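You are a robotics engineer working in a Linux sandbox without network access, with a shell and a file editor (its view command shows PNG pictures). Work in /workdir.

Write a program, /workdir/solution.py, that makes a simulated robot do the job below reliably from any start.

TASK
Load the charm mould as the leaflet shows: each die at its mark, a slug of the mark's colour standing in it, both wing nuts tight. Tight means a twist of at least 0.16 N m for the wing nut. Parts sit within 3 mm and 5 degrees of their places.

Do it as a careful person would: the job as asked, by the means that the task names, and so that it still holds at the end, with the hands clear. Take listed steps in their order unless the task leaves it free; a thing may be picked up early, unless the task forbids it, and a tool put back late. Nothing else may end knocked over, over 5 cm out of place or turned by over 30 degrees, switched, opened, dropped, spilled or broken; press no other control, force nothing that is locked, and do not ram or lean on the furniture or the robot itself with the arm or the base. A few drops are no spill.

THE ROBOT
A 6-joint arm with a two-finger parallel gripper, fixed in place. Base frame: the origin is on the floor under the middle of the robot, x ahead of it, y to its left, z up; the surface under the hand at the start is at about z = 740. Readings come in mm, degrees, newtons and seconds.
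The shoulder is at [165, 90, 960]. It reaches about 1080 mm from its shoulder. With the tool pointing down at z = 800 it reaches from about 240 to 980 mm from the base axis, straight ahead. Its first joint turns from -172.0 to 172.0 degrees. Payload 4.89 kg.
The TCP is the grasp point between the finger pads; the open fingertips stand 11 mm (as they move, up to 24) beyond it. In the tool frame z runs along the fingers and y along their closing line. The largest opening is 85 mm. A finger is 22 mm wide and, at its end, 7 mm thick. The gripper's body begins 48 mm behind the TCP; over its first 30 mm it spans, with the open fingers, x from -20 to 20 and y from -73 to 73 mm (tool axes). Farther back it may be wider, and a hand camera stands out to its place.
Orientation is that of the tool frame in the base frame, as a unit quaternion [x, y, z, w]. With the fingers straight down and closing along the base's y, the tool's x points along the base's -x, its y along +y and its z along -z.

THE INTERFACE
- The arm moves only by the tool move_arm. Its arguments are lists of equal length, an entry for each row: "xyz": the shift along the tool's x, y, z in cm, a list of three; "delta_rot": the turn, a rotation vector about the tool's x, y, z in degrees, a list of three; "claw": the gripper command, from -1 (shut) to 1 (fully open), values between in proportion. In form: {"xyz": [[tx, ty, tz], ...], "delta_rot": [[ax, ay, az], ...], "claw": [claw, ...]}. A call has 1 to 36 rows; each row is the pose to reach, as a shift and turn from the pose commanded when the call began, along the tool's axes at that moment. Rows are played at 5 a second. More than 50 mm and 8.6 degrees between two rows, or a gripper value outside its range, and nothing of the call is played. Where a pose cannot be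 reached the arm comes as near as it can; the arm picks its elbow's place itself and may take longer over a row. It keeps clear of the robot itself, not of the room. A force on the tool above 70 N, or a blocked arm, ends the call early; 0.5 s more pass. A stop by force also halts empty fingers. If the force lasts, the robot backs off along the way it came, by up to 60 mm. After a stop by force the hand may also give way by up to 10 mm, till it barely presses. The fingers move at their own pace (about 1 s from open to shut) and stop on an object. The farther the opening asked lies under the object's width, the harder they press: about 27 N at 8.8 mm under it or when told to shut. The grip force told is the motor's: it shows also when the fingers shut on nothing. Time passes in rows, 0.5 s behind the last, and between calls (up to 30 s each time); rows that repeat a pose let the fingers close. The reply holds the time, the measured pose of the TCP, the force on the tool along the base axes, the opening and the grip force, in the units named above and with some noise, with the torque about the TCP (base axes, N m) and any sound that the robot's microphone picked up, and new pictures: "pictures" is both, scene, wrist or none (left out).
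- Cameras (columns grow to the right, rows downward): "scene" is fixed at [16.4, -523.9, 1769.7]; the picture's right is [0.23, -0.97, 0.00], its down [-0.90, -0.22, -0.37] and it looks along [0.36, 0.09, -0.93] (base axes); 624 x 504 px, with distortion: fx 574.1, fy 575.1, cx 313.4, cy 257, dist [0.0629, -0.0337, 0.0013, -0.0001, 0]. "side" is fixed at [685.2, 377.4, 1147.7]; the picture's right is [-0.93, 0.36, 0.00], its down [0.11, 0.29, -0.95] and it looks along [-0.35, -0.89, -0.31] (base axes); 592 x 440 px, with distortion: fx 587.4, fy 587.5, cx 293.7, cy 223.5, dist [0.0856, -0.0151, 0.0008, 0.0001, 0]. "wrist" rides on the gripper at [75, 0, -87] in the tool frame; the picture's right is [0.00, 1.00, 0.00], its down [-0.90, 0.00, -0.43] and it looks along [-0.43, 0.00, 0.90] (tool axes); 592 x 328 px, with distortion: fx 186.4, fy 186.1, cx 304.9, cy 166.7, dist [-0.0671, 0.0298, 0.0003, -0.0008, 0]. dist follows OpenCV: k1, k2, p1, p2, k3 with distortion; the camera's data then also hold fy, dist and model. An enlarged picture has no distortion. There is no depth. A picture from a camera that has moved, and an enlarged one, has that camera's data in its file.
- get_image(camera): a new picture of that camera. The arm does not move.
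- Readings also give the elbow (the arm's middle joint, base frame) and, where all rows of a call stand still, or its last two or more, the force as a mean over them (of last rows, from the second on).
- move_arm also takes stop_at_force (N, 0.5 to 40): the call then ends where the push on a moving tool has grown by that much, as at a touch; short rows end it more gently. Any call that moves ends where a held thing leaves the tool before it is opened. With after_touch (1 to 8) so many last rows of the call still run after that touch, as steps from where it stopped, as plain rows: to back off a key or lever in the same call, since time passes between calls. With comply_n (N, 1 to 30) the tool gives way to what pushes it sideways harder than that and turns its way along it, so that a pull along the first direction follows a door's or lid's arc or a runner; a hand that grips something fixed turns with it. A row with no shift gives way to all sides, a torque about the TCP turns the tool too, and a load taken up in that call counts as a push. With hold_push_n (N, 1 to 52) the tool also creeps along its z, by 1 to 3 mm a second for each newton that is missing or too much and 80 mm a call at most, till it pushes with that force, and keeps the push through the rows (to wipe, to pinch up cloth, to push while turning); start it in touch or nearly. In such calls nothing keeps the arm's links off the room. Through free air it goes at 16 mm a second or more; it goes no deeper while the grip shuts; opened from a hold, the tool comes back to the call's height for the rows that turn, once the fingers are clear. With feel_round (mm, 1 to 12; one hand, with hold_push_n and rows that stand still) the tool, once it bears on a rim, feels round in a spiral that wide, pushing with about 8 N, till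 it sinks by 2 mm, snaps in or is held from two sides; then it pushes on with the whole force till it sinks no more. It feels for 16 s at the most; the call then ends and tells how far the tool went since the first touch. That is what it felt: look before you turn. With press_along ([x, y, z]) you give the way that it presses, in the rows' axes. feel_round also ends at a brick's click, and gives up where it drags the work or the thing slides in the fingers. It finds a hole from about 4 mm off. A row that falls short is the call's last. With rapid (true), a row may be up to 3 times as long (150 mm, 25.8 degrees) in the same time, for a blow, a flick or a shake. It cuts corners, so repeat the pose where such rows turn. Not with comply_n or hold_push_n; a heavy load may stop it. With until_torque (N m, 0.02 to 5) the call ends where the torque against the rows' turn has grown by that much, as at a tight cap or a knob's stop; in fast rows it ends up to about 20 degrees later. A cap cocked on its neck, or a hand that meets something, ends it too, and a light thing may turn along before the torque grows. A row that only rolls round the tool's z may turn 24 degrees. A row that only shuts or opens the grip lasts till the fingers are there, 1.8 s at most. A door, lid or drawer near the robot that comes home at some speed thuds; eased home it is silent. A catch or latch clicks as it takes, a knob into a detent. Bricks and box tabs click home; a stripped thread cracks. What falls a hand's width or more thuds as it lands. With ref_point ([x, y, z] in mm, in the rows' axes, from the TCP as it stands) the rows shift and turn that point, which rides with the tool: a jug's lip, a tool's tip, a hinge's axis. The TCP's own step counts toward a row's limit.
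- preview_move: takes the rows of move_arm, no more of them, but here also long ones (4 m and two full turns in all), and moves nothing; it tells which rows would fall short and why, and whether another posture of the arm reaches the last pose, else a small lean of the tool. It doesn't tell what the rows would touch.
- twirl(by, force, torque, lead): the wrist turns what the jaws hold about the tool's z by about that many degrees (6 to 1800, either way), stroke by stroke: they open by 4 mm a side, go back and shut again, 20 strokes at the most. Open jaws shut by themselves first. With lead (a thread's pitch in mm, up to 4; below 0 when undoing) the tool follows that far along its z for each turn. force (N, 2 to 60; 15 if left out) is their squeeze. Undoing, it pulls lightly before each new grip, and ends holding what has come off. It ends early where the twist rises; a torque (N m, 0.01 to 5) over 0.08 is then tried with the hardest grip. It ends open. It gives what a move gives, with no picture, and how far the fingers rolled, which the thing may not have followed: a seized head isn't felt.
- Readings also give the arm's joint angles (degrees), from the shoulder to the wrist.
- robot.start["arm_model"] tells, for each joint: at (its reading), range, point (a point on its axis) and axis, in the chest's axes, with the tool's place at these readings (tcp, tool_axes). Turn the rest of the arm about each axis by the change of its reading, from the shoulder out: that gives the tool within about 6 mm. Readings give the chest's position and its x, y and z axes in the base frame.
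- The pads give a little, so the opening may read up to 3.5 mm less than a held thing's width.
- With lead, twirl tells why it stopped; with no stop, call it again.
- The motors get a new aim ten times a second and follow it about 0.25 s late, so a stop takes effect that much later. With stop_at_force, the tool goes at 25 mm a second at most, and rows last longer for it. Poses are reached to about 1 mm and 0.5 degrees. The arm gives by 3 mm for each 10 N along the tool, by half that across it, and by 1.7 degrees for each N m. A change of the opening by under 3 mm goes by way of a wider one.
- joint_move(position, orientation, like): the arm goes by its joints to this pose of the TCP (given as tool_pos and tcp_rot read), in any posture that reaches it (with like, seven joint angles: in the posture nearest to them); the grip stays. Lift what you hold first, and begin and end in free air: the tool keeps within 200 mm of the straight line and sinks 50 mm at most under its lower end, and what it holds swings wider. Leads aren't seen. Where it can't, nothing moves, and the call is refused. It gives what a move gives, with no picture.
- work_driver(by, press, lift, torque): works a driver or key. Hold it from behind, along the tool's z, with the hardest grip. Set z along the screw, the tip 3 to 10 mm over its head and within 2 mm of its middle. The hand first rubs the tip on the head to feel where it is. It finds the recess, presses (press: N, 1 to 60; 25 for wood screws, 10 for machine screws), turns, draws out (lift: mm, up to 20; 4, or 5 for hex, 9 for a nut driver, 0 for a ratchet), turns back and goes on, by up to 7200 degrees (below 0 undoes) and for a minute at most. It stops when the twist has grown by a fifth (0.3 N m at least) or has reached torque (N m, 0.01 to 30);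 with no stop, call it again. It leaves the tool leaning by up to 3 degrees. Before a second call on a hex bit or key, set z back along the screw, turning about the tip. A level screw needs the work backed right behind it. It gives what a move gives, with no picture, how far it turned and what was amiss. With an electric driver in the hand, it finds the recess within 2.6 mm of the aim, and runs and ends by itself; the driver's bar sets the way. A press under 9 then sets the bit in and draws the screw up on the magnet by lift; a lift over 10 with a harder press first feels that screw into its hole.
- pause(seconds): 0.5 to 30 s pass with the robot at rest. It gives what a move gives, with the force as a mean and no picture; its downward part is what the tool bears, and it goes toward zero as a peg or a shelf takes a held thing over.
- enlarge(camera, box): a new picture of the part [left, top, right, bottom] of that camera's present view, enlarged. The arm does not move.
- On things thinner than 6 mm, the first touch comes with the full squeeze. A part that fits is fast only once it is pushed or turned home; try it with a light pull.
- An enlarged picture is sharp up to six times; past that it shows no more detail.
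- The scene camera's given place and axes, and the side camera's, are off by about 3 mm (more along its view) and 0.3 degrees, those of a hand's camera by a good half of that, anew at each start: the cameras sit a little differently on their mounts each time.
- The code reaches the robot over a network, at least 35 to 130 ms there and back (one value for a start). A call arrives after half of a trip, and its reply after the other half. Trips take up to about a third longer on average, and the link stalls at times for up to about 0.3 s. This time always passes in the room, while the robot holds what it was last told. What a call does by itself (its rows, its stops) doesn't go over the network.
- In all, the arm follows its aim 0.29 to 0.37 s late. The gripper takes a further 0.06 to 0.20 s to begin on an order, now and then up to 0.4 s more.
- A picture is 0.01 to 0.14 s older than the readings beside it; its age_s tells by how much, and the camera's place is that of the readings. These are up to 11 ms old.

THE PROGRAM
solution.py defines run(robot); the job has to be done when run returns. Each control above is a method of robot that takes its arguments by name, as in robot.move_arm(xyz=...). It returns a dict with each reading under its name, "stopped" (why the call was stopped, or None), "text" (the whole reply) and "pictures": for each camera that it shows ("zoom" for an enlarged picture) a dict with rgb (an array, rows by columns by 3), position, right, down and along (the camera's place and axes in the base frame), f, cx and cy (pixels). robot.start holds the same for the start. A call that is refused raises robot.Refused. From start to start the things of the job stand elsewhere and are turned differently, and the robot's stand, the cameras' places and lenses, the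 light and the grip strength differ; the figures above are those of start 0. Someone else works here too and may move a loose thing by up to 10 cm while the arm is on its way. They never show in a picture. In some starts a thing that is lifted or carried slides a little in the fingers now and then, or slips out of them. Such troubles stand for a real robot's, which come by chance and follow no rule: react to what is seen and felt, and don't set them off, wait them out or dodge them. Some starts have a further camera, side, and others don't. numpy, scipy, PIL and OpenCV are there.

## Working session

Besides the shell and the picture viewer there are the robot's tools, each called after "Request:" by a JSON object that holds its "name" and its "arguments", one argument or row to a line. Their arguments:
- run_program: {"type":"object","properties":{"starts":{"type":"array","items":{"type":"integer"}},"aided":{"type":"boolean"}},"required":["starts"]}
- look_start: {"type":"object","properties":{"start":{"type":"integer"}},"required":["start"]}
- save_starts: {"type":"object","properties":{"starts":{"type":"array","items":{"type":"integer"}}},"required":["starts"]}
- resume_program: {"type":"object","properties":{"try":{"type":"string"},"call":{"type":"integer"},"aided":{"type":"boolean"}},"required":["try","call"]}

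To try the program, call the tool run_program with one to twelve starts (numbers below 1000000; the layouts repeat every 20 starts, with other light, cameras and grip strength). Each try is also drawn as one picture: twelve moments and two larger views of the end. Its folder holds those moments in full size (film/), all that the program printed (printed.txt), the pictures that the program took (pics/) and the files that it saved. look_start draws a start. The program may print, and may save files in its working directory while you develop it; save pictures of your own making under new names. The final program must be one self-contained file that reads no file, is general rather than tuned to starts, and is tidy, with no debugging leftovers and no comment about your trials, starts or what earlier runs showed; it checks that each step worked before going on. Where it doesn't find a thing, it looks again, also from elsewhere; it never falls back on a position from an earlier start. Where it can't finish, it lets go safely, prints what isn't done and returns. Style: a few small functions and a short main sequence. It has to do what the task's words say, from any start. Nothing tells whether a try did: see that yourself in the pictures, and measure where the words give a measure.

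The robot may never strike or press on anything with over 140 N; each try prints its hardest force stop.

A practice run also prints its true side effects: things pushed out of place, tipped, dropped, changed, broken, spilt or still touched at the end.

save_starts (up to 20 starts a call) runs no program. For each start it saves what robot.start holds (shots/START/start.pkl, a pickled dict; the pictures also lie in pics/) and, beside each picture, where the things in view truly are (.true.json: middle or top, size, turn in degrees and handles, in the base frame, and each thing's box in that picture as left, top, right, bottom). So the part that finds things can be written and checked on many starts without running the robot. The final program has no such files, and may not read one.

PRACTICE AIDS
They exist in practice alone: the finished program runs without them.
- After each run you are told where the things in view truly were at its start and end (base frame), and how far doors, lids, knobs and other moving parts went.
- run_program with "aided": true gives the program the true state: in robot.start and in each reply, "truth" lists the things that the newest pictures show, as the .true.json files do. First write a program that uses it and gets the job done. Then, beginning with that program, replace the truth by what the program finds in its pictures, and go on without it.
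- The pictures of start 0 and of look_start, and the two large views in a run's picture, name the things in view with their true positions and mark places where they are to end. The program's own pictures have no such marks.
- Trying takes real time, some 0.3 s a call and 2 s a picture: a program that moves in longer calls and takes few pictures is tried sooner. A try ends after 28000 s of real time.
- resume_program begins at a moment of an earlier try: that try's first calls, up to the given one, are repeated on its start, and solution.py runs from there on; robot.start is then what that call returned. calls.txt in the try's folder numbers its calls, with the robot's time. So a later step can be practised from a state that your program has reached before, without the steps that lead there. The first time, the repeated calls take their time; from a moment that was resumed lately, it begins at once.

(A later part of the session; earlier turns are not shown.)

Request:
{"name": "run_program", "arguments": {
  "starts": [1010,1011,1012,1013,1014,1015,1016,1017,1018,1019],
  "aided": false
}}

```text
start 1010: the program ran to its end; ended at 1110 s after 580 calls; force stops 0; side effects: none; picture: runs/038_start1010/film.png
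truly, at the start (base frame, mm): flower die middle [505.0, 192.0, 751.0], turned 167.0 degrees; plastic slug middle [497.0, -242.0, 751.0], turned -103.0 degrees; star die middle [377.0, 79.0, 751.0], turned -105.0 degrees; plastic slug middle [604.0, -163.0, 751.0], turned -154.0 degrees; heart die middle [597.0, 216.0, 751.0], turned -95.0 degrees; plastic slug middle [373.0, -107.0, 751.0], turned -167.0 degrees; press bar middle [700.0, 2.0, 749.0], turned -91.0 degrees; die spring middle [726.0, -163.0, 752.0], turned 122.0 degrees; die spring middle [649.0, 0.0, 752.0], turned 164.0 degrees; wing nut middle [651.0, -311.0, 750.0], turned -44.0 degrees; wing nut middle [535.0, -328.0, 750.0], turned -11.0 degrees; mould base middle [553.0, -5.0, 792.0], turned -90.0 degrees
truly, at the end (base frame, mm): flower die middle [561.0, 51.0, 765.0], turned -90.0 degrees; plastic slug middle [561.0, 51.0, 781.0], turned -148.0 degrees; star die middle [561.0, -5.0, 765.0], turned -90.0 degrees; plastic slug middle [561.0, -5.0, 781.0], turned -169.0 degrees; heart die middle [561.0, -61.0, 765.0], turned -90.0 degrees; plastic slug middle [561.0, -61.0, 781.0], turned 148.0 degrees; press bar middle [561.0, -5.0, 801.0], turned 90.0 degrees; die spring middle [562.0, -105.0, 822.0], turned 31.0 degrees; die spring middle [561.0, 96.0, 822.0], turned 88.0 degrees; wing nut middle [561.0, -105.0, 846.0], turned -90.0 degrees; wing nut middle [561.0, 95.0, 846.0], turned 86.0 degrees; mould base middle [554.0, -5.0, 792.0], turned -90.0 degrees; leaflet middle [885.0, -53.0, 873.0], turned -82.0 degrees
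The mould is loaded and both wing nuts are tight.

start 1011: the program ran to its end; ended at 1205 s after 576 calls; force stops 0; side effects: none; picture: runs/038_start1011/film.png
truly, at the start (base frame, mm): flower die middle [639.0, 195.0, 751.0], turned -12.0 degrees; plastic slug middle [621.0, -245.0, 751.0], turned 116.0 degrees; star die middle [539.0, 249.0, 751.0], turned -96.0 degrees; plastic slug middle [570.0, -218.0, 751.0], turned -10.0 degrees; heart die middle [733.0, 284.0, 751.0], turned 162.0 degrees; plastic slug middle [442.0, -73.0, 751.0], turned 28.0 degrees; press bar middle [762.0, 77.0, 749.0], turned -102.0 degrees; die spring middle [621.0, -180.0, 752.0], turned 62.0 degrees; die spring middle [534.0, -288.0, 752.0], turned -39.0 degrees; wing nut middle [688.0, -145.0, 750.0], turned -18.0 degrees; wing nut middle [654.0, -335.0, 750.0], turned -81.0 degrees; flower centre middle [580.0, 350.0, 746.0], turned -90.0 degrees; flower centre middle [580.0, 420.0, 746.0], turned -90.0 degrees; flower centre middle [580.0, 490.0, 746.0], turned -90.0 degrees; ladybird middle [650.0, 350.0, 746.0], turned -60.0 degrees; flower centre middle [650.0, 420.0, 746.0], turned -90.0 degrees
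truly, at the end (base frame, mm): flower die middle [611.0, 51.0, 765.0], turned -90.0 degrees; plastic slug middle [610.0, 50.0, 781.0], turned 45.0 degrees; star die middle [611.0, -5.0, 765.0], turned -90.0 degrees; plastic slug middle [611.0, -6.0, 781.0], turned -11.0 degrees; heart die middle [611.0, -61.0, 765.0], turned -90.0 degrees; plastic slug middle [611.0, -61.0, 781.0], turned -33.0 degrees; press bar middle [611.0, -5.0, 801.0], turned 90.0 degrees; die spring middle [611.0, 95.0, 822.0], turned 3.0 degrees; die spring middle [612.0, -105.0, 822.0], turned -83.0 degrees; wing nut middle [611.0, 95.0, 846.0], turned 89.0 degrees; wing nut middle [611.0, -105.0, 846.0], turned -90.0 degrees; mould base middle [604.0, -5.0, 792.0], turned -90.0 degrees; leaflet middle [951.0, 84.0, 873.0], turned -92.0 degrees
The mould is loaded and both wing nuts are tight.

start 1012: the program ran to its end; ended at 1152 s after 568 calls; force stops 0; side effects: none; picture: runs/038_start1012/film.png
truly, at the start (base frame, mm): flower die middle [452.0, 284.0, 751.0], turned -137.0 degrees; plastic slug middle [618.0, -238.0, 751.0], turned -80.0 degrees; star die middle [428.0, 192.0, 751.0], turned -19.0 degrees; plastic slug middle [634.0, 52.0, 751.0], turned 179.0 degrees; heart die middle [736.0, 201.0, 751.0], turned -87.0 degrees; plastic slug middle [473.0, -44.0, 751.0], turned -130.0 degrees; press bar middle [568.0, -143.0, 749.0], turned 172.0 degrees; die spring middle [698.0, -62.0, 752.0], turned -72.0 degrees; die spring middle [572.0, -330.0, 752.0], turned -115.0 degrees; wing nut middle [670.0, -255.0, 750.0], turned -174.0 degrees; wing nut middle [481.0, -257.0, 750.0], turned -103.0 degrees; mould base middle [553.0, 45.0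, 792.0], turned -90.0 degrees
truly, at the end (base frame, mm): flower die middle [561.0, 102.0, 765.0], turned -90.0 degrees; plastic slug middle [562.0, 103.0, 781.0], turned -176.0 degrees; star die middle [561.0, 45.0, 765.0], turned -90.0 degrees; plastic slug middle [562.0, 46.0, 781.0], turned 103.0 degrees; heart die middle [561.0, -10.0, 765.0], turned -90.0 degrees; plastic slug middle [562.0, -10.0, 781.0], turned 169.0 degrees; press bar middle [560.0, 46.0, 801.0], turned -90.0 degrees; die spring middle [560.0, -54.0, 822.0], turned -161.0 degrees; die spring middle [560.0, 145.0, 822.0], turned 21.0 degrees; wing nut middle [561.0, -54.0, 846.0], turned 89.0 degrees; wing nut middle [561.0, 146.0, 846.0], turned 90.0 degrees; mould base middle [554.0, 46.0, 792.0], turned -90.0 degrees; leaflet middle [908.0, 66.0, 873.0], turned -94.0 degrees
The mould is loaded and both wing nuts are tight.

start 1013: the program ran to its end; ended at 1140 s after 575 calls; force stops 0; side effects: none; picture: runs/038_start1013/film.png
truly, at the start (base frame, mm): flower die middle [475.0, 213.0, 751.0], turned -161.0 degrees; plastic slug middle [430.0, -264.0, 751.0], turned -20.0 degrees; star die middle [349.0, 72.0, 751.0], turned 76.0 degrees; plastic slug middle [546.0, -214.0, 751.0], turned 147.0 degrees; heart die middle [609.0, 185.0, 751.0], turned -172.0 degrees; plastic slug middle [458.0, -92.0, 751.0], turned -93.0 degrees; press bar middle [750.0, -9.0, 749.0], turned 92.0 degrees; die spring middle [688.0, -341.0, 752.0], turned -117.0 degrees; die spring middle [714.0, -216.0, 752.0], turned 148.0 degrees; wing nut middle [665.0, -115.0, 750.0], turned -99.0 degrees; wing nut middle [589.0, -272.0, 750.0], turned -37.0 degrees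; flower centre middle [530.0, 350.0, 746.0], turned -90.0 degrees; ladybird middle [600.0, 350.0, 746.0], turned -60.0 degrees; tall stem middle [750.0, 303.0, 818.0], turned -90.0 degrees; flower centre middle [530.0, 420.0, 746.0], turned -90.0 degrees; flower centre middle [600.0, 420.0, 746.0], turned -90.0 degrees
truly, at the end (base frame, mm): flower die middle [561.0, 51.0, 765.0], turned -90.0 degrees; plastic slug middle [561.0, 50.0, 781.0], turned -51.0 degrees; star die middle [561.0, -6.0, 765.0], turned -90.0 degrees; plastic slug middle [561.0, -6.0, 781.0], turned 101.0 degrees; heart die middle [561.0, -61.0, 765.0], turned -90.0 degrees; plastic slug middle [561.0, -62.0, 781.0], turned -153.0 degrees; press bar middle [561.0, -6.0, 801.0], turned 90.0 degrees; die spring middle [561.0, -105.0, 822.0], turned -158.0 degrees; die spring middle [561.0, 94.0, 822.0], turned 88.0 degrees; wing nut middle [561.0, 95.0, 846.0], turned 90.0 degrees; wing nut middle [561.0, -105.0, 846.0], turned -91.0 degrees; mould base middle [554.0, -5.0, 792.0], turned -90.0 degrees; leaflet middle [893.0, 39.0, 873.0], turned -90.0 degrees
star die: it is not where it was seen
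The mould is loaded and both wing nuts are tight.

start 1014: the program ran to its end; ended at 1235 s after 635 calls; force stops 0; side effects: none; picture: runs/038_start1014/film.png
truly, at the start (base frame, mm): flower die middle [672.0, -165.0, 751.0], turned 14.0 degrees; plastic slug middle [396.0, -469.0, 751.0], turned -81.0 degrees; star die middle [538.0, -168.0, 751.0], turned 1.0 degrees; plastic slug middle [477.0, -592.0, 751.0], turned 168.0 degrees; heart die middle [814.0, -339.0, 751.0], turned 22.0 degrees; plastic slug middle [469.0, -649.0, 751.0], turned -120.0 degrees; press bar middle [759.0, -561.0, 749.0], turned -136.0 degrees; die spring middle [446.0, -497.0, 752.0], turned -178.0 degrees; die spring middle [655.0, -592.0, 752.0], turned 18.0 degrees; wing nut middle [503.0, -712.0, 750.0], turned 132.0 degrees; wing nut middle [359.0, -695.0, 750.0], turned -145.0 degrees; mould base middle [600.0, -465.0, 792.0], turned -135.0 degrees
truly, at the end (base frame, mm): flower die middle [644.0, -432.0, 765.0], turned -135.0 degrees; plastic slug middle [644.0, -432.0, 781.0], turned -125.0 degrees; star die middle [605.0, -472.0, 765.0], turned -135.0 degrees; plastic slug middle [605.0, -471.0, 781.0], turned 123.0 degrees; heart die middle [565.0, -511.0, 765.0], turned -135.0 degrees; plastic slug middle [566.0, -512.0, 781.0], turned -132.0 degrees; press bar middle [604.0, -471.0, 801.0], turned 45.0 degrees; die spring middle [533.0, -542.0, 822.0], turned 112.0 degrees; die spring middle [675.0, -401.0, 822.0], turned 158.0 degrees; wing nut middle [534.0, -542.0, 846.0], turned 40.0 degrees; wing nut middle [675.0, -401.0, 846.0], turned 44.0 degrees; mould base middle [600.0, -467.0, 792.0], turned -135.0 degrees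; leaflet middle [885.0, -694.0, 873.0], turned -136.0 degrees
The mould is loaded and both wing nuts are tight.

start 1015: the program ran to its end; ended at 1408 s after 710 calls; force stops 0; side effects: none; picture: runs/038_start1015/film.png
truly, at the start (base frame, mm): flower die middle [744.0, -355.0, 751.0], turned -91.0 degrees; plastic slug middle [336.0, -653.0, 751.0], turned 114.0 degrees; star die middle [666.0, -291.0, 751.0], turned 24.0 degrees; plastic slug middle [360.0, -556.0, 751.0], turned 52.0 degrees; heart die middle [830.0, -331.0, 751.0], turned 91.0 degrees; plastic slug middle [370.0, -471.0, 751.0], turned 112.0 degrees; press bar middle [648.0, -536.0, 749.0], turned -112.0 degrees; die spring middle [366.0, -697.0, 752.0], turned -11.0 degrees; die spring middle [470.0, -647.0, 752.0], turned 146.0 degrees; wing nut middle [441.0, -783.0, 750.0], turned -23.0 degrees; wing nut middle [369.0, -792.0, 750.0], turned -72.0 degrees; mould base middle [529.0, -465.0, 792.0], turned -135.0 degrees
truly, at the end (base frame, mm): flower die middle [574.0, -431.0, 765.0], turned -134.0 degrees; plastic slug middle [574.0, -432.0, 781.0], turned 54.0 degrees; star die middle [535.0, -471.0, 765.0], turned -135.0 degrees; plastic slug middle [535.0, -472.0, 781.0], turned -146.0 degrees; heart die middle [494.0, -511.0, 765.0], turned -136.0 degrees; plastic slug middle [494.0, -511.0, 781.0], turned 55.0 degrees; press bar middle [534.0, -470.0, 801.0], turned -135.0 degrees; die spring middle [463.0, -541.0, 822.0], turned -71.0 degrees; die spring middle [605.0, -400.0, 822.0], turned 85.0 degrees; wing nut middle [463.0, -541.0, 846.0], turned 40.0 degrees; wing nut middle [605.0, -400.0, 846.0], turned 44.0 degrees; mould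 base middle [529.0, -466.0, 792.0], turned -135.0 degrees; leaflet middle [733.0, -743.0, 873.0], turned -127.0 degrees
heart die: it slipped out of the fingers
slug for the star: it slipped out of the fingers
right wing nut: it is not where it was seen
right wing nut: it slipped out of the fingers
The mould is loaded and both wing nuts are tight.

start 1016: the program ran to its end; ended at 1257 s after 599 calls; force stops 0; side effects: none; picture: runs/038_start1016/film.png
truly, at the start (base frame, mm): flower die middle [642.0, -311.0, 751.0], turned 43.0 degrees; plastic slug middle [382.0, -735.0, 751.0], turned -32.0 degrees; star die middle [454.0, -312.0, 751.0], turned -4.0 degrees; plastic slug middle [436.0, -649.0, 751.0], turned -172.0 degrees; heart die middle [673.0, -576.0, 751.0], turned -23.0 degrees; plastic slug middle [305.0, -666.0, 751.0], turned 165.0 degrees; press bar middle [544.0, -670.0, 749.0], turned -117.0 degrees; die spring middle [397.0, -821.0, 752.0], turned -66.0 degrees; die spring middle [378.0, -446.0, 752.0], turned -141.0 degrees; wing nut middle [347.0, -592.0, 750.0], turned 44.0 degrees; wing nut middle [201.0, -660.0, 750.0], turned -95.0 degrees; mould base middle [494.0, -501.0, 792.0], turned -135.0 degrees
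truly, at the end (base frame, mm): flower die middle [538.0, -467.0, 765.0], turned -135.0 degrees; plastic slug middle [538.0, -467.0, 781.0], turned -111.0 degrees; star die middle [498.0, -506.0, 765.0], turned -135.0 degrees; plastic slug middle [499.0, -507.0, 781.0], turned 126.0 degrees; heart die middle [459.0, -546.0, 765.0], turned -135.0 degrees; plastic slug middle [459.0, -547.0, 781.0], turned 104.0 degrees; press bar middle [499.0, -507.0, 801.0], turned -135.0 degrees; die spring middle [428.0, -578.0, 822.0], turned -157.0 degrees; die spring middle [569.0, -436.0, 822.0], turned 158.0 degrees; wing nut middle [570.0, -436.0, 846.0], turned 45.0 degrees; wing nut middle [428.0, -577.0, 846.0], turned -136.0 degrees; mould base middle [494.0, -501.0, 792.0], turned -135.0 degrees; leaflet middle [673.0, -789.0, 873.0], turned -133.0 degrees
The mould is loaded and both wing nuts are tight.

start 1017: the program ran to its end; ended at 1170 s after 604 calls; force stops 0; side effects: none; picture: runs/038_start1017/film.png
truly, at the start (base frame, mm): flower die middle [583.0, 162.0, 751.0], turned 166.0 degrees; plastic slug middle [660.0, -253.0, 751.0], turned 13.0 degrees; star die middle [513.0, 199.0, 751.0], turned 34.0 degrees; plastic slug middle [615.0, -179.0, 751.0], turned 123.0 degrees; heart die middle [648.0, 284.0, 751.0], turned -32.0 degrees; plastic slug middle [517.0, -197.0, 751.0], turned -150.0 degrees; press bar middle [762.0, 46.0, 749.0], turned 94.0 degrees; die spring middle [574.0, -181.0, 752.0], turned 172.0 degrees; die spring middle [497.0, 22.0, 752.0], turned 6.0 degrees; wing nut middle [704.0, -186.0, 750.0], turned -17.0 degrees; wing nut middle [739.0, -294.0, 750.0], turned 107.0 degrees; mould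 base middle [603.0, -5.0, 792.0], turned -90.0 degrees
truly, at the end (base frame, mm): flower die middle [610.0, 50.0, 765.0], turned -90.0 degrees; plastic slug middle [609.0, 49.0, 781.0], turned -16.0 degrees; star die middle [610.0, -6.0, 765.0], turned -90.0 degrees; plastic slug middle [609.0, -5.0, 781.0], turned 62.0 degrees; heart die middle [610.0, -62.0, 765.0], turned -90.0 degrees; plastic slug middle [609.0, -62.0, 781.0], turned 179.0 degrees; press bar middle [611.0, -6.0, 801.0], turned 90.0 degrees; die spring middle [611.0, -106.0, 822.0], turned -174.0 degrees; die spring middle [611.0, 94.0, 822.0], turned -67.0 degrees; wing nut middle [611.0, 94.0, 846.0], turned 90.0 degrees; wing nut middle [610.0, -106.0, 846.0], turned 93.0 degrees; mould base middle [603.0, -6.0, 792.0], turned -90.0 degrees; leaflet middle [949.0, -111.0, 873.0], turned -91.0 degrees
The mould is loaded and both wing nuts are tight.

start 1018: the program ran to its end; ended at 1081 s after 562 calls; force stops 0; side effects: none; picture: runs/038_start1018/film.png
truly, at the start (base frame, mm): flower die middle [500.0, -397.0, 751.0], turned -34.0 degrees; plastic slug middle [273.0, -668.0, 751.0], turned 4.0 degrees; star die middle [412.0, -364.0, 751.0], turned -144.0 degrees; plastic slug middle [446.0, -691.0, 751.0], turned -64.0 degrees; heart die middle [674.0, -416.0, 751.0], turned -112.0 degrees; plastic slug middle [206.0, -651.0, 751.0], turned 84.0 degrees; press bar middle [578.0, -629.0, 749.0], turned -163.0 degrees; die spring middle [376.0, -730.0, 752.0], turned -79.0 degrees; die spring middle [411.0, -778.0, 752.0], turned 159.0 degrees; wing nut middle [470.0, -806.0, 750.0], turned 65.0 degrees; wing nut middle [227.0, -845.0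, 750.0], turned 89.0 degrees; flower centre middle [658.0, -304.0, 746.0], turned -135.0 degrees; flower centre middle [707.0, -255.0, 746.0], turned -135.0 degrees; ladybird middle [707.0, -354.0, 746.0], turned -105.0 degrees; flower centre middle [757.0, -205.0, 746.0], turned -135.0 degrees; flower centre middle [757.0, -304.0, 746.0], turned -135.0 degrees
truly, at the end (base frame, mm): flower die middle [467.0, -537.0, 765.0], turned -135.0 degrees; plastic slug middle [468.0, -537.0, 781.0], turned 5.0 degrees; star die middle [428.0, -577.0, 765.0], turned -135.0 degrees; plastic slug middle [428.0, -577.0, 781.0], turned -93.0 degrees; heart die middle [389.0, -617.0, 765.0], turned -135.0 degrees; plastic slug middle [388.0, -616.0, 781.0], turned 39.0 degrees; press bar middle [428.0, -576.0, 801.0], turned 45.0 degrees; die spring middle [498.0, -505.0, 822.0], turned -123.0 degrees; die spring middle [357.0, -647.0, 822.0], turned 121.0 degrees; wing nut middle [499.0, -506.0, 846.0], turned 42.0 degrees; wing nut middle [357.0, -648.0, 846.0], turned 44.0 degrees; mould base middle [423.0, -572.0, 792.0], turned -135.0 degrees; leaflet middle [625.0, -848.0, 873.0], turned -137.0 degrees
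flower die: it slipped out of the fingers
The mould is loaded and both wing nuts are tight.

start 1019: the program ran to its end; ended at 1258 s after 618 calls; force stops 0; side effects: none; picture: runs/038_start1019/film.png
truly, at the start (base frame, mm): flower die middle [720.0, -479.0, 751.0], turned 152.0 degrees; plastic slug middle [368.0, -676.0, 751.0], turned -149.0 degrees; star die middle [537.0, -325.0, 751.0], turned 113.0 degrees; plastic slug middle [428.0, -652.0, 751.0], turned 122.0 degrees; heart die middle [741.0, -369.0, 751.0], turned 178.0 degrees; plastic slug middle [354.0, -626.0, 751.0], turned 61.0 degrees; press bar middle [609.0, -649.0, 749.0], turned 35.0 degrees; die spring middle [771.0, -557.0, 752.0], turned -162.0 degrees; die spring middle [392.0, -534.0, 752.0], turned -172.0 degrees; wing nut middle [492.0, -757.0, 750.0], turned 163.0 degrees; wing nut middle [517.0, -813.0, 750.0], turned -113.0 degrees; mould base middle [564.0, -501.0, 792.0], turned -135.0 degrees
truly, at the end (base frame, mm): flower die middle [608.0, -467.0, 765.0], turned -135.0 degrees; plastic slug middle [607.0, -465.0, 781.0], turned 146.0 degrees; star die middle [568.0, -507.0, 765.0], turned -135.0 degrees; plastic slug middle [567.0, -506.0, 781.0], turned 62.0 degrees; heart die middle [529.0, -546.0, 765.0], turned -135.0 degrees; plastic slug middle [527.0, -545.0, 781.0], turned -14.0 degrees; press bar middle [569.0, -507.0, 801.0], turned -135.0 degrees; die spring middle [498.0, -577.0, 822.0], turned 36.0 degrees; die spring middle [640.0, -436.0, 822.0], turned 144.0 degrees; wing nut middle [639.0, -436.0, 846.0], turned -136.0 degrees; wing nut middle [498.0, -577.0, 846.0], turned -136.0 degrees; mould base middle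 [564.0, -501.0, 792.0], turned -135.0 degrees; leaflet middle [811.0, -733.0, 873.0], turned -131.0 degrees
left spring: it slipped out of the fingers
right wing nut: it is not where it was seen
The mould is loaded and both wing nuts are tight.
```

```bash
cd /workdir && cmp core.py solution.py && echo same && wc -l solution.py && ls runs | tail -25 && ls runs/037_start907 && cat runs/037_start907/printed.txt | head -60
```

```text
same
1097 solution.py
036_start404
036_start604
036_start711
036_start823
036_start828
037_start900
037_start901
037_start902
037_start903
037_start904
037_start905
037_start906
037_start907
037_start908
037_start909
038_start1010
038_start1011
038_start1012
038_start1013
038_start1014
038_start1015
038_start1016
038_start1017
038_start1018
038_start1019
calls.txt
film
film.png
pics
printed.txt
solution.py
star die: it is not where it was seen
left wing nut: the hand met something on its way down
The mould is loaded and both wing nuts are tight.
```

```bash
cd /workdir && cat solution.py
```

```text
"""Load the charm mould: dies, slugs, press bar, springs and wing nuts, all found with the hand camera."""
import contextlib
import itertools

import cv2
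import numpy as np
from scipy.optimize import least_squares
from scipy.spatial.transform import Rotation

TABLE = 740.0
TRAVEL = TABLE + 185


class Problem(Exception):
    """A step that did not work."""


# ---------------------------------------------------------------- poses: 4 x 4, mm and degrees

def frame(x=0, y=0, z=0, rx=0, ry=0, rz=0):
    pose = np.eye(4)
    pose[:3, :3] = Rotation.from_rotvec([rx, ry, rz], degrees=True).as_matrix()
    pose[:3, 3] = x, y, z
    return pose


def apply(pose, points):
    return np.asarray(points, float) @ pose[:3, :3].T + pose[:3, 3]


def inv(pose):
    return np.linalg.inv(pose)


def turn_of(pose):
    return Rotation.from_matrix(pose[:3, :3]).as_rotvec(degrees=True)


def yaw_of(pose):
    return np.degrees(np.arctan2(pose[1, 0], pose[0, 0]))


def wrap(angle, period=360):
    return (angle + period / 2) % period - period / 2


def apart(a, b):
    return np.linalg.norm(a[:3, 3] - b[:3, 3])


def at_height(pose, z):
    return frame(z=z - pose[2, 3]) @ pose


def downward(x=0, y=0, z=0, yaw=0, pitch=0):
    """A tool pose with the fingers down and the camera towards yaw."""
    return frame(x, y, z, rz=yaw) @ frame(rx=180) @ frame(ry=pitch)


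# ---------------------------------------------------------------- the things' shapes, as a camera sees them

def polar(radii, z, x=0, y=0):
    a = np.linspace(0, 2 * np.pi, len(radii), endpoint=False)
    return np.column_stack([x + radii * np.cos(a), y + radii * np.sin(a), np.full(len(a), z)])


def ring(diameter, z, x=0, y=0):
    return polar(np.full(36, diameter / 2), z, x, y)


def oblong(length, width, corner, z, x=0, y=0):
    a = np.radians([q + k for q in (0, 90, 180, 270) for k in (1, 30, 60, 89)])
    way = np.column_stack([np.cos(a), np.sin(a)])
    xy = np.sign(way) * [length / 2 - corner, width / 2 - corner] + corner * way + [x, y]
    return np.column_stack([xy, np.full(len(a), z)])


class Kind:
    """A shape of convex solids and flat loops (counter-clockwise from outside) that repeats every period."""

    def __init__(self, solids, loops, period):
        self.solids, self.loops, self.period = [np.vstack(s) for s in solids], loops, period
        self.points = np.vstack(self.solids + loops)
        self.height = self.points[:, 2].max()
        self.radius = np.hypot(*self.points[:, :2].T).max()

    def toppled(self, period, roll=0, sink=0):
        """The same shape lying on its side, with its foot towards x."""
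        turn = frame(ry=-90) @ frame(rz=roll)
        points = apply(turn, self.points)
        turn = frame(-(points[:, 0].min() + points[:, 0].max()) / 2, 0, -points[:, 2].min() - sink) @ turn
        foot = self.loops[0][::-1] * [1, 1, 0]
        return Kind([[apply(turn, s)] for s in self.solids], [apply(turn, k) for k in self.loops + [foot]], period)


FIGURES = {  # the radius of each die's cavity, every 6 degrees
    'flower': np.array([18.2, 18.2, 17.7, 16.7, 15.2, 13.1, 9.8, 13.0, 14.7, 15.9, 16.8, 17.3, 17.3, 17.1, 16.5,
                        15.6, 14.3, 12.9, 9.7, 13.1, 14.9, 16.2, 17.0, 17.5, 17.5, 17.3, 16.6, 15.8, 14.4, 12.6,
                        9.4, 12.5, 14.1, 15.4, 16.1, 16.7, 17.0, 17.1, 16.8, 16.2, 14.9, 13.2, 9.8, 13.1, 14.5,
                        15.5, 16.1, 16.5, 16.6, 16.5, 16.2, 15.5, 14.4, 12.8, 9.9, 12.9, 14.9, 16.2, 17.3, 17.9]),
    'star': np.array([18.5, 16.0, 13.7, 11.7, 10.2, 9.5, 9.2, 9.3, 9.9, 11.1, 12.8, 15.2, 17.6, 15.1, 12.8,
                      11.1, 9.9, 9.3, 9.2, 9.5, 10.2, 11.5, 13.2, 15.6, 17.8, 15.4, 12.9, 11.2, 9.9, 9.1,
                      8.9, 9.1, 9.7, 10.9, 12.7, 15.0, 17.2, 14.9, 12.8, 11.3, 10.1, 9.5, 9.3, 9.4, 9.8,
                      11.0, 12.6, 14.5, 16.8, 14.5, 12.5, 10.8, 9.7, 9.1, 9.0, 9.3, 10.0, 11.3, 13.3, 15.8]),
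    'heart': np.array([15.3, 15.5, 16.0, 16.5, 17.1, 17.6, 17.9, 18.0, 18.0, 17.6, 17.0, 15.9, 14.4, 11.9, 9.4,
                       8.4, 9.3, 12.2, 14.7, 16.4, 17.4, 17.9, 18.1, 18.0, 17.7, 17.1, 16.5, 15.9, 15.3, 14.9,
                       14.7, 14.6, 14.4, 14.3, 14.2, 14.3, 14.4, 14.6, 14.9, 15.2, 15.6, 16.2, 16.9, 17.6, 18.0,
                       17.9, 17.2, 16.3, 15.4, 14.8, 14.6, 14.5, 14.7, 14.8, 14.9, 14.9, 15.0, 15.0, 15.1, 15.2]),
}
POCKETS, STUDS, MIDLINE, STUD_TOP = (-56, 0, 56), (-100, 100), 7, 104
MARKS = np.array([(x, -26.9, 20) for x in POCKETS])
WING = np.array([(5.9, 8.2), (11.4, 18.5), (16.4, 19.4), (18.5, 17.4), (19.4, 12.8), (12.3, 3.4), (8, 2.2)])

DIES = {name: Kind([[oblong(41.5, 41.5, 1.7, 0), oblong(41.7, 41.7, 1.7, 22)]],
                   [oblong(41.7, 41.7, 1.7, 22), polar(radii, 22)], 360) for name, radii in FIGURES.items()}
SLUG = Kind([[ring(12.6, 0), ring(13.75, 0.8), ring(13.75, 21.2), ring(12.6, 22)]], [ring(13.5, 21.7)], 0)
SPRING = Kind([[ring(19.7, 0), ring(19.9, 25)]], [ring(19.9, 25), ring(9.4, 25)], 0)
BAR = Kind([[oblong(227, 35.4, 3, 6), oblong(227, 35.4, 3, 18)]],
           [oblong(227, 35.4, 3, 18)] + [ring(8.3, 18, x) for x in STUDS], 180)
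NUT = Kind([[ring(16.1, 0), ring(16.6, 8.3)]]
           + [[np.insert(WING * [side, 1], 1, y, axis=1) for y in (-1.6, 1.6)] for side in (-1, 1)],
           [ring(16.6, 8.3), ring(8.2, 8.3)], 180)
MOULD = Kind([], [oblong(231, 75, 3, 20)] + [oblong(45, 45, 1, 20, x, MIDLINE) for x in POCKETS]
             + [oblong(32, 19.6, 2, 20, x, y) for x, y, _ in MARKS], 360)


# ---------------------------------------------------------------- pictures

def tint_of(light):
    """Red and blue against green, as a complex number. light holds the three in logarithms."""
    return (light[..., [0, 2]] - light[..., [1]]) @ [1, 1j]


def usual_tint(tint, guess):
    """The most frequent tint near the guess."""
    for spread in (0.06, 0.04):
        near = tint[np.abs(tint - guess) < spread]
        guess = np.median(near.real) + 1j * np.median(near.imag) if len(near) > tint.size / 25 else guess
    return guess


class View:
    """An enlarged picture of the hand camera. mount corrects the camera's given place; table is the table's tint."""

    def __init__(self, picture, mount, table):
        self.given = np.eye(4)
        self.given[:3] = np.column_stack([picture[k] for k in ('right', 'down', 'along', 'position')])
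        self.mount, self.f = mount, picture['f']
        self.centre = np.array([picture['cx'], picture['cy']]) - 0.5
        self.light = np.log(cv2.GaussianBlur(np.float32(picture['rgb']), (0, 0), 0.8) + 8)
        self.size, tint = np.array(self.light.shape[1::-1]), tint_of(self.light)
        tint -= usual_tint(tint[::4, ::4], table)
        plain = np.abs(tint) < 0.08
        sheen = cv2.blur(np.dstack([tint.real * plain, tint.imag * plain, plain + 0.02]), (61, 61))
        self.tint = np.complex64(tint - sheen[..., :2] @ [1, 1j] / sheen[..., 2])

    @property
    def eye(self):
        return (self.given @ self.mount)[:3, 3]

    def project(self, points):
        seen = apply(inv(self.given @ self.mount), points)
        return self.centre + self.f * seen[..., :2] / np.maximum(seen[..., 2:], 1e-3)

    def shows(self, pixels):
        return np.all((pixels >= 2) & (pixels < self.size - 2), axis=-1)

    def grain(self, pose):
        """Millimetres for each pixel at that place."""
        return np.linalg.norm(self.eye - pose[:3, 3]) / self.f

    def coloured(self, colour):
        """Where the tint, counted from the table's, has this hue and strength."""
        hue, spread, least, most = colour
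        return np.float32((np.abs(wrap(np.angle(self.tint, deg=True) - hue)) < spread)
                          & (np.abs(self.tint) > least) & (np.abs(self.tint) < most))

    def busy(self):
        """Where the picture shows something other than the bare table."""
        edges = cv2.morphologyEx(self.light[..., 1], cv2.MORPH_GRADIENT, np.ones((3, 3))) > 0.16
        return np.float32(edges | (np.abs(self.tint) > 0.06))

    def covered(self, solids, margin=0):
        """Where the picture shows these convex solids, with so many pixels around them."""
        mask = np.zeros(self.tint.shape, np.uint8)
        for solid in solids:
            cv2.fillConvexPoly(mask, cv2.convexHull(np.int32(np.rint(np.clip(self.project(solid), -9999, 9999)))), 1)
        return cv2.dilate(mask, np.ones((2 * round(margin) + 1,) * 2)) > 0

    def flatten(self, image, plane, half, grain):
        """The image laid on the plane's xy out to half each way, what of it the view shows, and its scale."""
        steps = np.arange(-round(half / grain), round(half / grain) + 1) * grain
        pixels = self.project(apply(plane, np.dstack([*np.meshgrid(steps, steps), np.zeros((len(steps),) * 2)])))
        return sample(image, pixels), self.shows(pixels), steps


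def sample(image, pixels):
    pixels = np.float32(np.clip(pixels, -9, 9999))
    return cv2.remap(image, pixels[..., 0], pixels[..., 1], cv2.INTER_LINEAR, borderMode=cv2.BORDER_REPLICATE)


def outline(kind, pose, view):
    """Points on the edges that the view should show, and the edges' directions, in the thing's frame."""
    def pixels(points):
        return np.float32(view.project(apply(pose, points)))

    hulls = [s[cv2.convexHull(pixels(s), returnPoints=False)[:, 0]] for s in kind.solids]
    loops = [loop for loop in kind.loops if cv2.contourArea(pixels(loop), oriented=True) < 0]
    step, points, ways = max(0.8, kind.radius / 40), [], []
    for n, loop in enumerate(hulls + loops):
        way = np.roll(loop, -1, axis=0) - loop
        length = np.linalg.norm(way, axis=1) + 1e-9
        along = np.arange(step / 2, length.sum(), step)
        k = np.searchsorted(np.cumsum(length), along)
        at = loop[k] + way[k] * (1 - (np.cumsum(length)[k] - along) / length[k])[:, None]
        free = np.ones(len(at), bool)
        for m, hull in enumerate(hulls):
            if m != (n if n < len(hulls) else 0):
                corners = pixels(hull) @ [1, 1j]
                side = ((pixels(at) @ [1, 1j])[:, None] - corners) * np.conj(np.roll(corners, -1) - corners)
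                free &= np.any(side.imag < 0, axis=1)
        points.append(at[free])
        ways.append((way / length[:, None])[k][free])
    return np.vstack(points), np.vstack(ways)


def find_edges(kind, pose, view, reach):
    """For each point of the outline: the best edge across it within reach, and how clear that edge is."""
    points, ways = outline(kind, pose, view)
    at = view.project(apply(pose, points))
    way = view.project(apply(pose, points + 0.1 * ways)) - at
    way /= np.linalg.norm(way, axis=1, keepdims=True) + 1e-9
    across = way[:, ::-1] * [1, -1]
    span = max(reach / view.grain(pose), 2)
    steps = np.arange(-np.ceil(span) - 2, np.ceil(span) + 2.1, 0.5)
    line = at[:, None] + steps[:, None] * across[:, None]
    profile = np.mean([sample(view.light, line + k * way[:, None]) for k in (-1.5, 0, 1.5)], axis=0)
    slope, steps = np.linalg.norm(profile[:, 4:] - profile[:, :-4], axis=2), steps[2:-2]
    peak = np.pad((slope[:, 1:-1] >= slope[:, :-2]) & (slope[:, 1:-1] >= slope[:, 2:]), [(0, 0), (1, 1)])
    clear = peak * slope ** 2 / (slope ** 2 + 0.06 ** 2) * view.shows(at)[:, None]
    best = np.argmax(clear * slope ** 0.25 * np.exp(-(steps / span) ** 2), axis=1).clip(1, len(steps) - 2)
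    rows = np.arange(len(at))
    before, top, after = (slope[rows, best + k] for k in (-1, 0, 1))
    shift = steps[best] + np.clip(0.25 * (after - before) / (2 * top - before - after + 1e-6), -0.5, 0.5)
    return points, at + shift[:, None] * across, across * view.grain(pose), clear[rows, best]


def fit(kind, pose, view, freedom, reaches=(2.5, 1.5, 0.8, 0.6)):
    """Lay the outline on the picture's edges, with so much freedom along and about the base's axes.

    Gives the pose and the share of the outline that is found.
    """
    pivot = frame(*apply(pose, [0, 0, kind.height / 2]))
    basis = np.diag(freedom)[:, np.flatnonzero(freedom)]

    def moved(x):
        return pivot @ frame(*basis @ x) @ inv(pivot) @ pose

    def misfit(x):
        return np.sum((view.project(apply(moved(x), points)) - found) * across, axis=1)

    x, grain = np.zeros(basis.shape[1]), view.grain(pose)
    for reach in reaches:
        points, found, across, clear = find_edges(kind, moved(x), view, reach)
        error = misfit(x)
        slope = np.column_stack([misfit(x + 1e-3 * e) - error for e in np.eye(len(x))]) / 1e-3
        step, loose = np.zeros(len(x)), max(reach / 3, grain / 2)
        for _ in range(8):
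            weight = clear / (1 + ((error + slope @ step) / loose) ** 2) / (3 * loose) ** 2
            step = -np.linalg.solve(slope.T * weight @ slope + np.eye(len(x)), slope.T * weight @ error + x)
        x = x + step
    return moved(x), np.mean(clear * np.exp(-(misfit(x) / max(0.45, 0.8 * grain)) ** 2))


def search(kind, poses, view, reach, grain):
    """Slide each of the poses sideways by up to reach. Gives the one whose outline meets the most edges."""
    plane = frame(*apply(poses[0], [0, 0, kind.height]))
    eye, drawings = apply(inv(plane), view.eye), []
    for pose in poses:
        points, ways = outline(kind, pose, view)
        ends = apply(inv(plane) @ pose, [points, points + 0.1 * ways]) - eye
        ends = eye[:2] - ends[..., :2] * eye[2] / ends[..., 2:]
        drawings.append((np.rint(ends[0] / grain).astype(int), np.exp(2j * np.angle((ends[1] - ends[0]) @ [1, 1j]))))
    half = max(np.abs(cells).max() for cells, _ in drawings)
    soft = cv2.GaussianBlur(view.light, (0, 0), 0.5 * grain / view.grain(plane))
    flat, shown, steps = view.flatten(soft, plane, half * grain + reach, grain)
    slope = (cv2.Sobel(flat, -1, 0, 1) - 1j * cv2.Sobel(flat, -1, 1, 0)) / 4
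    field = np.sum(slope ** 2, axis=2) / (np.sum(np.abs(slope) ** 2, axis=2) + 0.08 ** 2) * shown
    field = cv2.GaussianBlur(np.float32(np.dstack([field.real, field.imag])), (0, 0), 0.8)
    found = []
    for pose, (cells, way) in zip(poses, drawings):
        pattern = np.zeros((2 * half + 1, 2 * half + 1, 2), np.float32)
        np.add.at(pattern, (cells[:, 1] + half, cells[:, 0] + half), np.column_stack([way.real, way.imag]) / len(way))
        _, top, _, (u, v) = cv2.minMaxLoc(cv2.matchTemplate(field, pattern, cv2.TM_CCORR))
        found.append((top, frame(steps[u + half], steps[v + half]) @ pose))
    return max(found, key=lambda f: f[0])[1]


def cavity_score(kind, pose, view):
    """The share of a die's cavity that is found where it belongs; 1 for any other kind."""
    if kind not in DIES.values():
        return 1
    return fit(Kind([], kind.loops[1:], 360), pose, view, [0.2, 0.2, 0, 0, 0, 0], [1])[1]


def colour_shares(view, colour, kind, pose):
    """The share of that colour within the thing's outline, and around it."""
    solids, grain = [apply(pose, solid) for solid in kind.solids], view.grain(pose)
    inside, near, far = (view.covered(solids, mm / grain) for mm in (0, 1.5, 5))
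< truncated lines 310-757 >
...umber, (spread, yaw) in enumerate([(1, -90), (0.5, -30), (1.3, -150), (1.3, None), (0.4, -90), (1, -30)]):
        seen, part.astray = [], number > 3
        for x, y in list(bench.stations):
            aim = (yaw, 0) if yaw else (np.degrees(np.arctan2(y, x)), 25)
            view = bench.overview(bench.mould @ downward(x * spread, min(y * spread, 110), 290, *aim))
            for guess in candidates(bench, part, view):
                seen.append(look_closely(bench.hand, part, part.kinds, guess))
                if seen[-1][0] > part.least + 0.12 * (1 + part.astray):
                    bench.stations.sort(key=lambda station: station != (x, y))
                    return seen[-1][1:]
        if best(seen)[0] > part.least:
            return best(seen)[1:]
    raise Problem(f'the {part.name} was not found')


def visit_mould(bench):
    """Bring the camera over the mould and note where it now lies."""
    bench.hand.travel(bench.mould @ downward(0, 0, 185, -90))
    bench.mould = align(bench.mould, [bench.hand.look(apply(bench.mould, oblong(150, 40, 1, 20, *MARKS[1, :2])))])


def is_seated(bench, part):
    """True if the seat shows the part's colour, and its outline just where it belongs."""
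    kind, seat = part.kind, bench.mould @ part.seat
    view = bench.hand.look_at(kind, seat, 8)
    pose, score = fit(kind, seat, view, [1.5, 1.5, 0, 0, 0, bool(kind.period)])
    least, within = {SLUG: (0.45, 1.8), BAR: (0.5, 2.5)}.get(kind, (0.62, 2.5))
    return (min(score, cavity_score(kind, pose, view)) > least and apart(pose, seat) < within
            and colour_shares(view, part.colour, kind, pose)[0] > 0.55)


# ---------------------------------------------------------------- taking and placing

class Load:
    """What is in the fingers: its kind, the grip, the tool's pitch on it, and its pose in the tool's frame."""

    def __init__(self, kind, grip, pitch, pose):
        self.kind, self.grip, self.pitch, self.gripped, self.pose, self.tried = kind, grip, pitch, pose, pose, []

    def tool(self, place):
        """The tool's pose that puts the part at that place, with the fingers across the mould where that is free."""
        period = self.kind.period
        yaws = np.arange(0, 360, period or 180) + (0 if period else yaw_of(place) - yaw_of(place @ inv(self.pose)))
        return min((place @ frame(rz=yaw) @ inv(self.pose) for yaw in yaws), key=lambda tool: abs(posture(tool)[1]))


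def choose_grip(bench, kind, pose, tried):
    """The grip, pitch and tool pose that keep the hand clearest of things and differ from those that failed."""
    options = []
    for grip in grips_for(kind):
        points, weights = hand_points(grip.width + 10)
        tools = [(pose @ grip.tool(yaw, pitch), pitch) for yaw in grip.yaws for pitch in grip.pitches]
        tools = [(tool, pitch) for tool, pitch in tools if is_easy(tool)]
        if tools:
            hands = np.array([apply(tool, points) for tool, _ in tools])
            for (tool, pitch), touch in zip(tools, bench.clutter(hands, weights, [apply(pose, kind.points)])):
                again = sum(np.linalg.norm(turn_of(inv(tool) @ old)) < 25 and apart(tool, old) < 4 for old in tried)
                strain = (3 + abs(pitch) / 15) * bool(pitch) + abs(posture(tool)[1]) / 200
                cost = touch + grip.cost + strain + 6 * again - 5 * len(tried) * grip.rough
                options.append((cost, grip, pitch, tool))
    if not options:
        raise Problem('it is out of reach')
    return min(options, key=lambda option: option[0])[1:]


def confirm(hand, part, kind, pose):
    """The part's pose in a last look from just above the place where it was seen."""
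    score, _, now = look_closely(hand, part, [kind], pose)
    if score < part.least - 0.08 and not part.astray:
        part.astray = True
        score, _, now = look_closely(hand, part, [kind], pose)
    twist = wrap(yaw_of(now) - yaw_of(pose), kind.period) if kind.period else 0
    if score < part.least - 0.08 or np.hypot(*(now - pose)[:2, 3]) > 7 + 5 * part.astray or abs(twist) > 30:
        raise Problem('it is not where it was seen')
    return frame(*now[:3, 3], rz=yaw_of(pose) + twist)


def take(bench, part, kind, pose):
    """Shut the fingers on the part that was seen at this pose."""
    hand = bench.hand
    grip, pitch, tool = choose_grip(bench, kind, pose, part.tried)
    hand.gap = grip.width + 10
    lookout = frame(z=kind.height + 20 - grip.tips + max(grip.shift, 3)) @ tool @ frame(-grip.shift)
    hand.travel(lookout)
    part.tried.append(tool)
    hand.descend(lookout, 2)
    now = confirm(hand, part, kind, pose)
    tool = now @ inv(pose) @ tool
    hand.descend(frame(z=kind.height + 4 - grip.tips) @ tool)
    hand.descend(tool)
    hand.grip(0)
    if not (2 if grip.rough else grip.width - 3.2) < hand.width < grip.width + 1.8:
        hand.grip(grip.width + 10)
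        raise Problem('the fingers did not shut on it')
    held = inv(hand.pose) @ now
    held[1, 3] -= apply(held, [0, 0, kind.height / 2])[1]
    hand.load = Load(kind, grip, pitch, held)


def measure(hand):
    """See how far the part has slid down in the fingers."""
    kind, pose = hand.load.kind, hand.pose @ hand.load.gripped
    if kind is NUT:  # the fingers hide it
        return
    view, freedom = hand.look_at(kind, pose, 12), [0.25, 0.25, 1, 0, 0, 0.3 * bool(kind.period)]
    fits = [fit(kind, frame(z=-slide) @ pose, view, freedom, reaches=(1.2, 0.8, 0.6)) for slide in range(-2, 9, 2)]
    hand.load.pose = inv(hand.pose) @ max(fits, key=lambda f: f[1] + 0.05 * (apart(f[0], pose) < 1.2))[0]


def free_place(bench):
    """The tool's pose that rests the held part on a free piece of table."""
    hand, load = bench.hand, bench.hand.load
    tools = [bench.mould @ downward(x, y, 0, yaw, load.pitch + load.grip.swing) @ frame(rx=load.grip.bank)
             for x in range(-200, 201, 25) for y in (-115, -140, -165, -190) for yaw in ALONG]
    lowest = apply(tools[0] @ load.pose, load.kind.points)[:, 2].min()
    tools = [frame(z=TABLE - lowest) @ tool for tool in tools]
    tools = [tool for tool in tools if apart(within_reach(tool), tool) < 1 and is_easy(tool)]
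    points, weights = hand_points(load.grip.width + 10)
    room = [(x, y, 5) for x in np.linspace(-1, 1, 41) * (load.kind.radius + 45) for y in range(-55, 56, 5)]
    middles = [apply(tool @ load.pose, [0, 0, load.kind.height / 2]) for tool in tools]
    rooms = np.array([apply(frame(x, y, TABLE, rz=yaw_of(bench.mould)), room) for x, y, _ in middles])
    hands = np.array([apply(tool, points) for tool in tools])
    effort = [(apart(tool, hand.pose) / 2 + abs(posture(tool)[1])) / 200
              + 9 * any(apart(tool, old) < 60 for old in load.tried) for tool in tools]
    load.tried.append(tools[np.argmin(bench.clutter(hands, weights) + bench.clutter(rooms, 0.2) + effort)])
    return load.tried[-1]


def lay_over(bench):
    """Let the bar swing down from its held end, and lower it onto its other face. Gives the tool's last pose."""
    hand, load, length = bench.hand, bench.hand.load, 211
    load.pose = frame(z=2 * apply(load.gripped, [0, 0, 6])[2], ry=180) @ load.gripped
    tool = free_place(bench)
    hand.gap = hand.width - 3.5  # a light grip, so that the bar can pivot in it
    hand.play([np.eye(4)] * 4)
    hand.move(within_reach(at_height(hand.pose, TRAVEL + length)), step=15)
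    hand.travel(at_height(tool @ frame(length), TRAVEL + length))
    for angle in range(90, 0, -10):
        arc = frame(length * (1 - np.cos(np.radians(angle))), 0, -length * np.sin(np.radians(angle)) - 4)
        if not hand.move(tool @ arc @ frame(ry=angle / 2), step=15, stop_at_force=20):
            raise Problem('it met something as it was laid over')
    return tool


def set_down(bench):
    """Put the held part on the table, where it can be gripped afresh."""
    hand, load = bench.hand, bench.hand.load
    if load.grip is BY_ITS_END:
        tool = lay_over(bench)
    else:
        tool = free_place(bench)
        hand.travel(tool)
    hand.descend(frame(z=16) @ tool, 3)
    hand.move(frame(z=-8) @ tool, step=2, stop_at_force=3)
    hand.press(2)
    hand.grip(load.grip.width + 10)
    if load.grip.bank:
        hand.move(hand.pose @ frame(z=-25), step=10)


def lower(hand, seat):
    """Let the held part down till it bears on something."""
    hand.move(at_height(hand.pose, hand.load.tool(seat)[2, 3] + 1), step=3, stop_at_force=6)
    hand.press(4)


def centre(hand, seat):
    """Ease the held slug off its die and let it down again till it stands in the middle of its seat."""
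    for _ in range(15):
        aside = (hand.pose @ frame(-0.45) @ hand.load.pose - seat)[:2, 3]  # seen aslant, a slug seems that much nearer
        if np.hypot(*aside) < 0.6:
            return
        hand.move(frame(*-aside / 2, 6) @ hand.pose)
        lower(hand, seat)


def insert(bench, part):
    """Bring the held part over its seat and let it down. True if it rests there."""
    hand, load = bench.hand, bench.hand.load
    seat, depth = bench.mould @ part.seat, part.entry - part.seat[2, 3]
    hand.travel(load.tool(seat))
    hand.descend(frame(z=depth + 16) @ load.tool(seat), 2)
    measure(hand)
    hand.descend(frame(z=depth + (7 if part.kind is NUT else 4)) @ load.tool(seat), 0.5)
    for attempt in range(6):
        lower(hand, seat)
        if part.kind is NUT:
            return start_thread(hand)
        if abs((hand.pose @ load.pose - seat)[2, 3]) > 2.5:
            measure(hand)
        if (hand.pose @ load.pose - seat)[2, 3] < 2.5:
            if part.kind is SLUG:
                centre(hand, seat)
            return True
        force = hand.feel()
        if np.hypot(*force[:2]) > 4:
            hand.move(frame(*0.15 * force[:2], 1) @ hand.pose)
        elif force[2] > 1.5:
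            hand.press(5, feel_round=1.5 + attempt / 2)
    return False


# ---------------------------------------------------------------- the wing nuts

PITCH, SNUG, TIGHT = 1.25, 0.1, 0.28


def is_threaded(hand):
    """Pull lightly on the nut. True if the stud holds it."""
    height = hand.pose[2, 3]
    for _ in range(8):
        hand.move(frame(z=1.5) @ hand.pose)
        if hand.feel()[2] < -4:
            return True
        if hand.pose[2, 3] > height + 5:
            break
    return False


def start_thread(hand):
    """Turn the nut that rests on its stud. True if the thread has taken it."""
    hand.roll(90, step=8, hold_push_n=3)
    return is_threaded(hand)


def take_wings(bench, nut):
    """Shut the fingers flat on the wings of the nut, with the wrist wound back. True if they hold them."""
    hand = bench.hand
    tool = min((nut @ Grip(ALONG, 4, 11.5).tool(yaw, 0) for yaw in ALONG), key=lambda t: abs(posture(t)[1] + 75))
    if apart(hand.pose, tool) > 20:
        hand.gap = 50
        hand.travel(tool)
        hand.descend(frame(z=15) @ tool, 2)
    hand.move(tool)
    hand.settle(tool)
    hand.grip(0)
    return 1.5 < hand.width < 6.5


def wring(hand, twist):
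    """Turn on in small steps. True once the wrist feels that twist, False if the nut runs free."""
    for step in range(25):
        felt = np.mean([hand.feel()[3] for _ in range(3)])
        if felt > twist or (step > 3 and felt < 0.05):
            return felt > twist
        hand.roll(np.clip((TIGHT - felt) * 40, 1.5, 8))
    return False


def screw(bench, part, twist):
    """Spin the nut down in half turns till it bears, and on to that twist."""
    hand = bench.hand
    for stroke in range(20):
        if not take_wings(bench, bench.mould @ part.seat):
            hand.grip(50)
            part.seat = part.seat @ frame(rz=-60)
            continue
        before = posture(hand.pose)[1]
        bears = ((twist > SNUG and not stroke)
                 or not hand.roll(100 - before, PITCH * (100 - before) / 360, step=8, until_torque=0.1))
        done = bears and wring(hand, twist)
        turned = posture(hand.pose)[1] - before
        part.seat = frame(z=-PITCH * turned / 360) @ part.seat @ frame(rz=-turned)
        hand.grip(50)
        if done:
            return
    raise Problem(f'the {part.name} does not get tight')


# ---------------------------------------------------------------- the job

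def install(bench, part, kind, pose):
    """Take the part from where it was seen to its seat, or else to a place where it can be gripped better."""
    hand = bench.hand
    take(bench, part, kind, pose)
    load = hand.load
    if not load.grip.fits or load.pitch or part.astray or pose[2, 3] > TABLE + 5:
        set_down(bench)
    elif not any(insert(bench, part) for _ in range(3)):
        raise Problem('it does not go home')
    elif kind is NUT:
        hand.grip(50)
        part.seated, part.seat = True, frame(*part.seat[:3, 3], rz=yaw_of(inv(bench.mould) @ hand.pose))
        screw(bench, part, SNUG)
    else:
        hand.grip(load.grip.width + 8)


def load_mould(bench):
    """Fit the first part that is not in its seat, till all are. Slugs are checked anew till the bar covers them."""
    bar = next(part for part in bench.parts if part.kind is BAR)
    while part := next((part for part in bench.parts if not part.seated), None):
        part.attempts += 1
        if part.attempts > 16:
            raise Problem(f'the {part.name} could not be fitted')
        sighting = find(bench, part)
        try:
            install(bench, part, *sighting)
            part.tried.clear()
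        except Problem as problem:
            print(f'{part.name}: {problem}')
            let_go(bench)
            bench.survey()
        visit_mould(bench)
        if part.kind is not NUT:
            part.seated = is_seated(bench, part)
        for slug in bench.parts:
            if slug.kind is SLUG and slug is not part and slug.seated and not bar.seated:
                slug.seated = is_seated(bench, slug)


def let_go(bench):
    """Put down what is still in the fingers."""
    for _ in range(3):
        try:
            if bench.hand.load:
                set_down(bench)
        except Problem as problem:
            print(f'While putting a part down: {problem}')
    if bench.hand.load or not bench.hand.gap:
        bench.hand.grip(bench.hand.width + 10)


def run(robot):
    bench, loose = Bench(Hand(robot)), ['left', 'right']
    try:
        bench.mould = find_mould(bench)
        bench.parts = list_parts(calibrate(bench))
        bench.survey()
        load_mould(bench)
        for nut in bench.parts[-2:]:
            screw(bench, nut, TIGHT)
            loose.pop(0)
        bench.hand.rise(TABLE + 250)
        print('The mould is loaded and both wing nuts are tight.')
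    except Problem as problem:
        missing = [part.name for part in bench.parts if not part.seated] if bench.parts else ['all parts']
        print(f'Stopped: {problem}. Not fitted: {missing}. Wing nuts not tightened: {loose}.')
        with contextlib.suppress(Problem):
            let_go(bench)
            bench.hand.rise(TABLE + 250)
```

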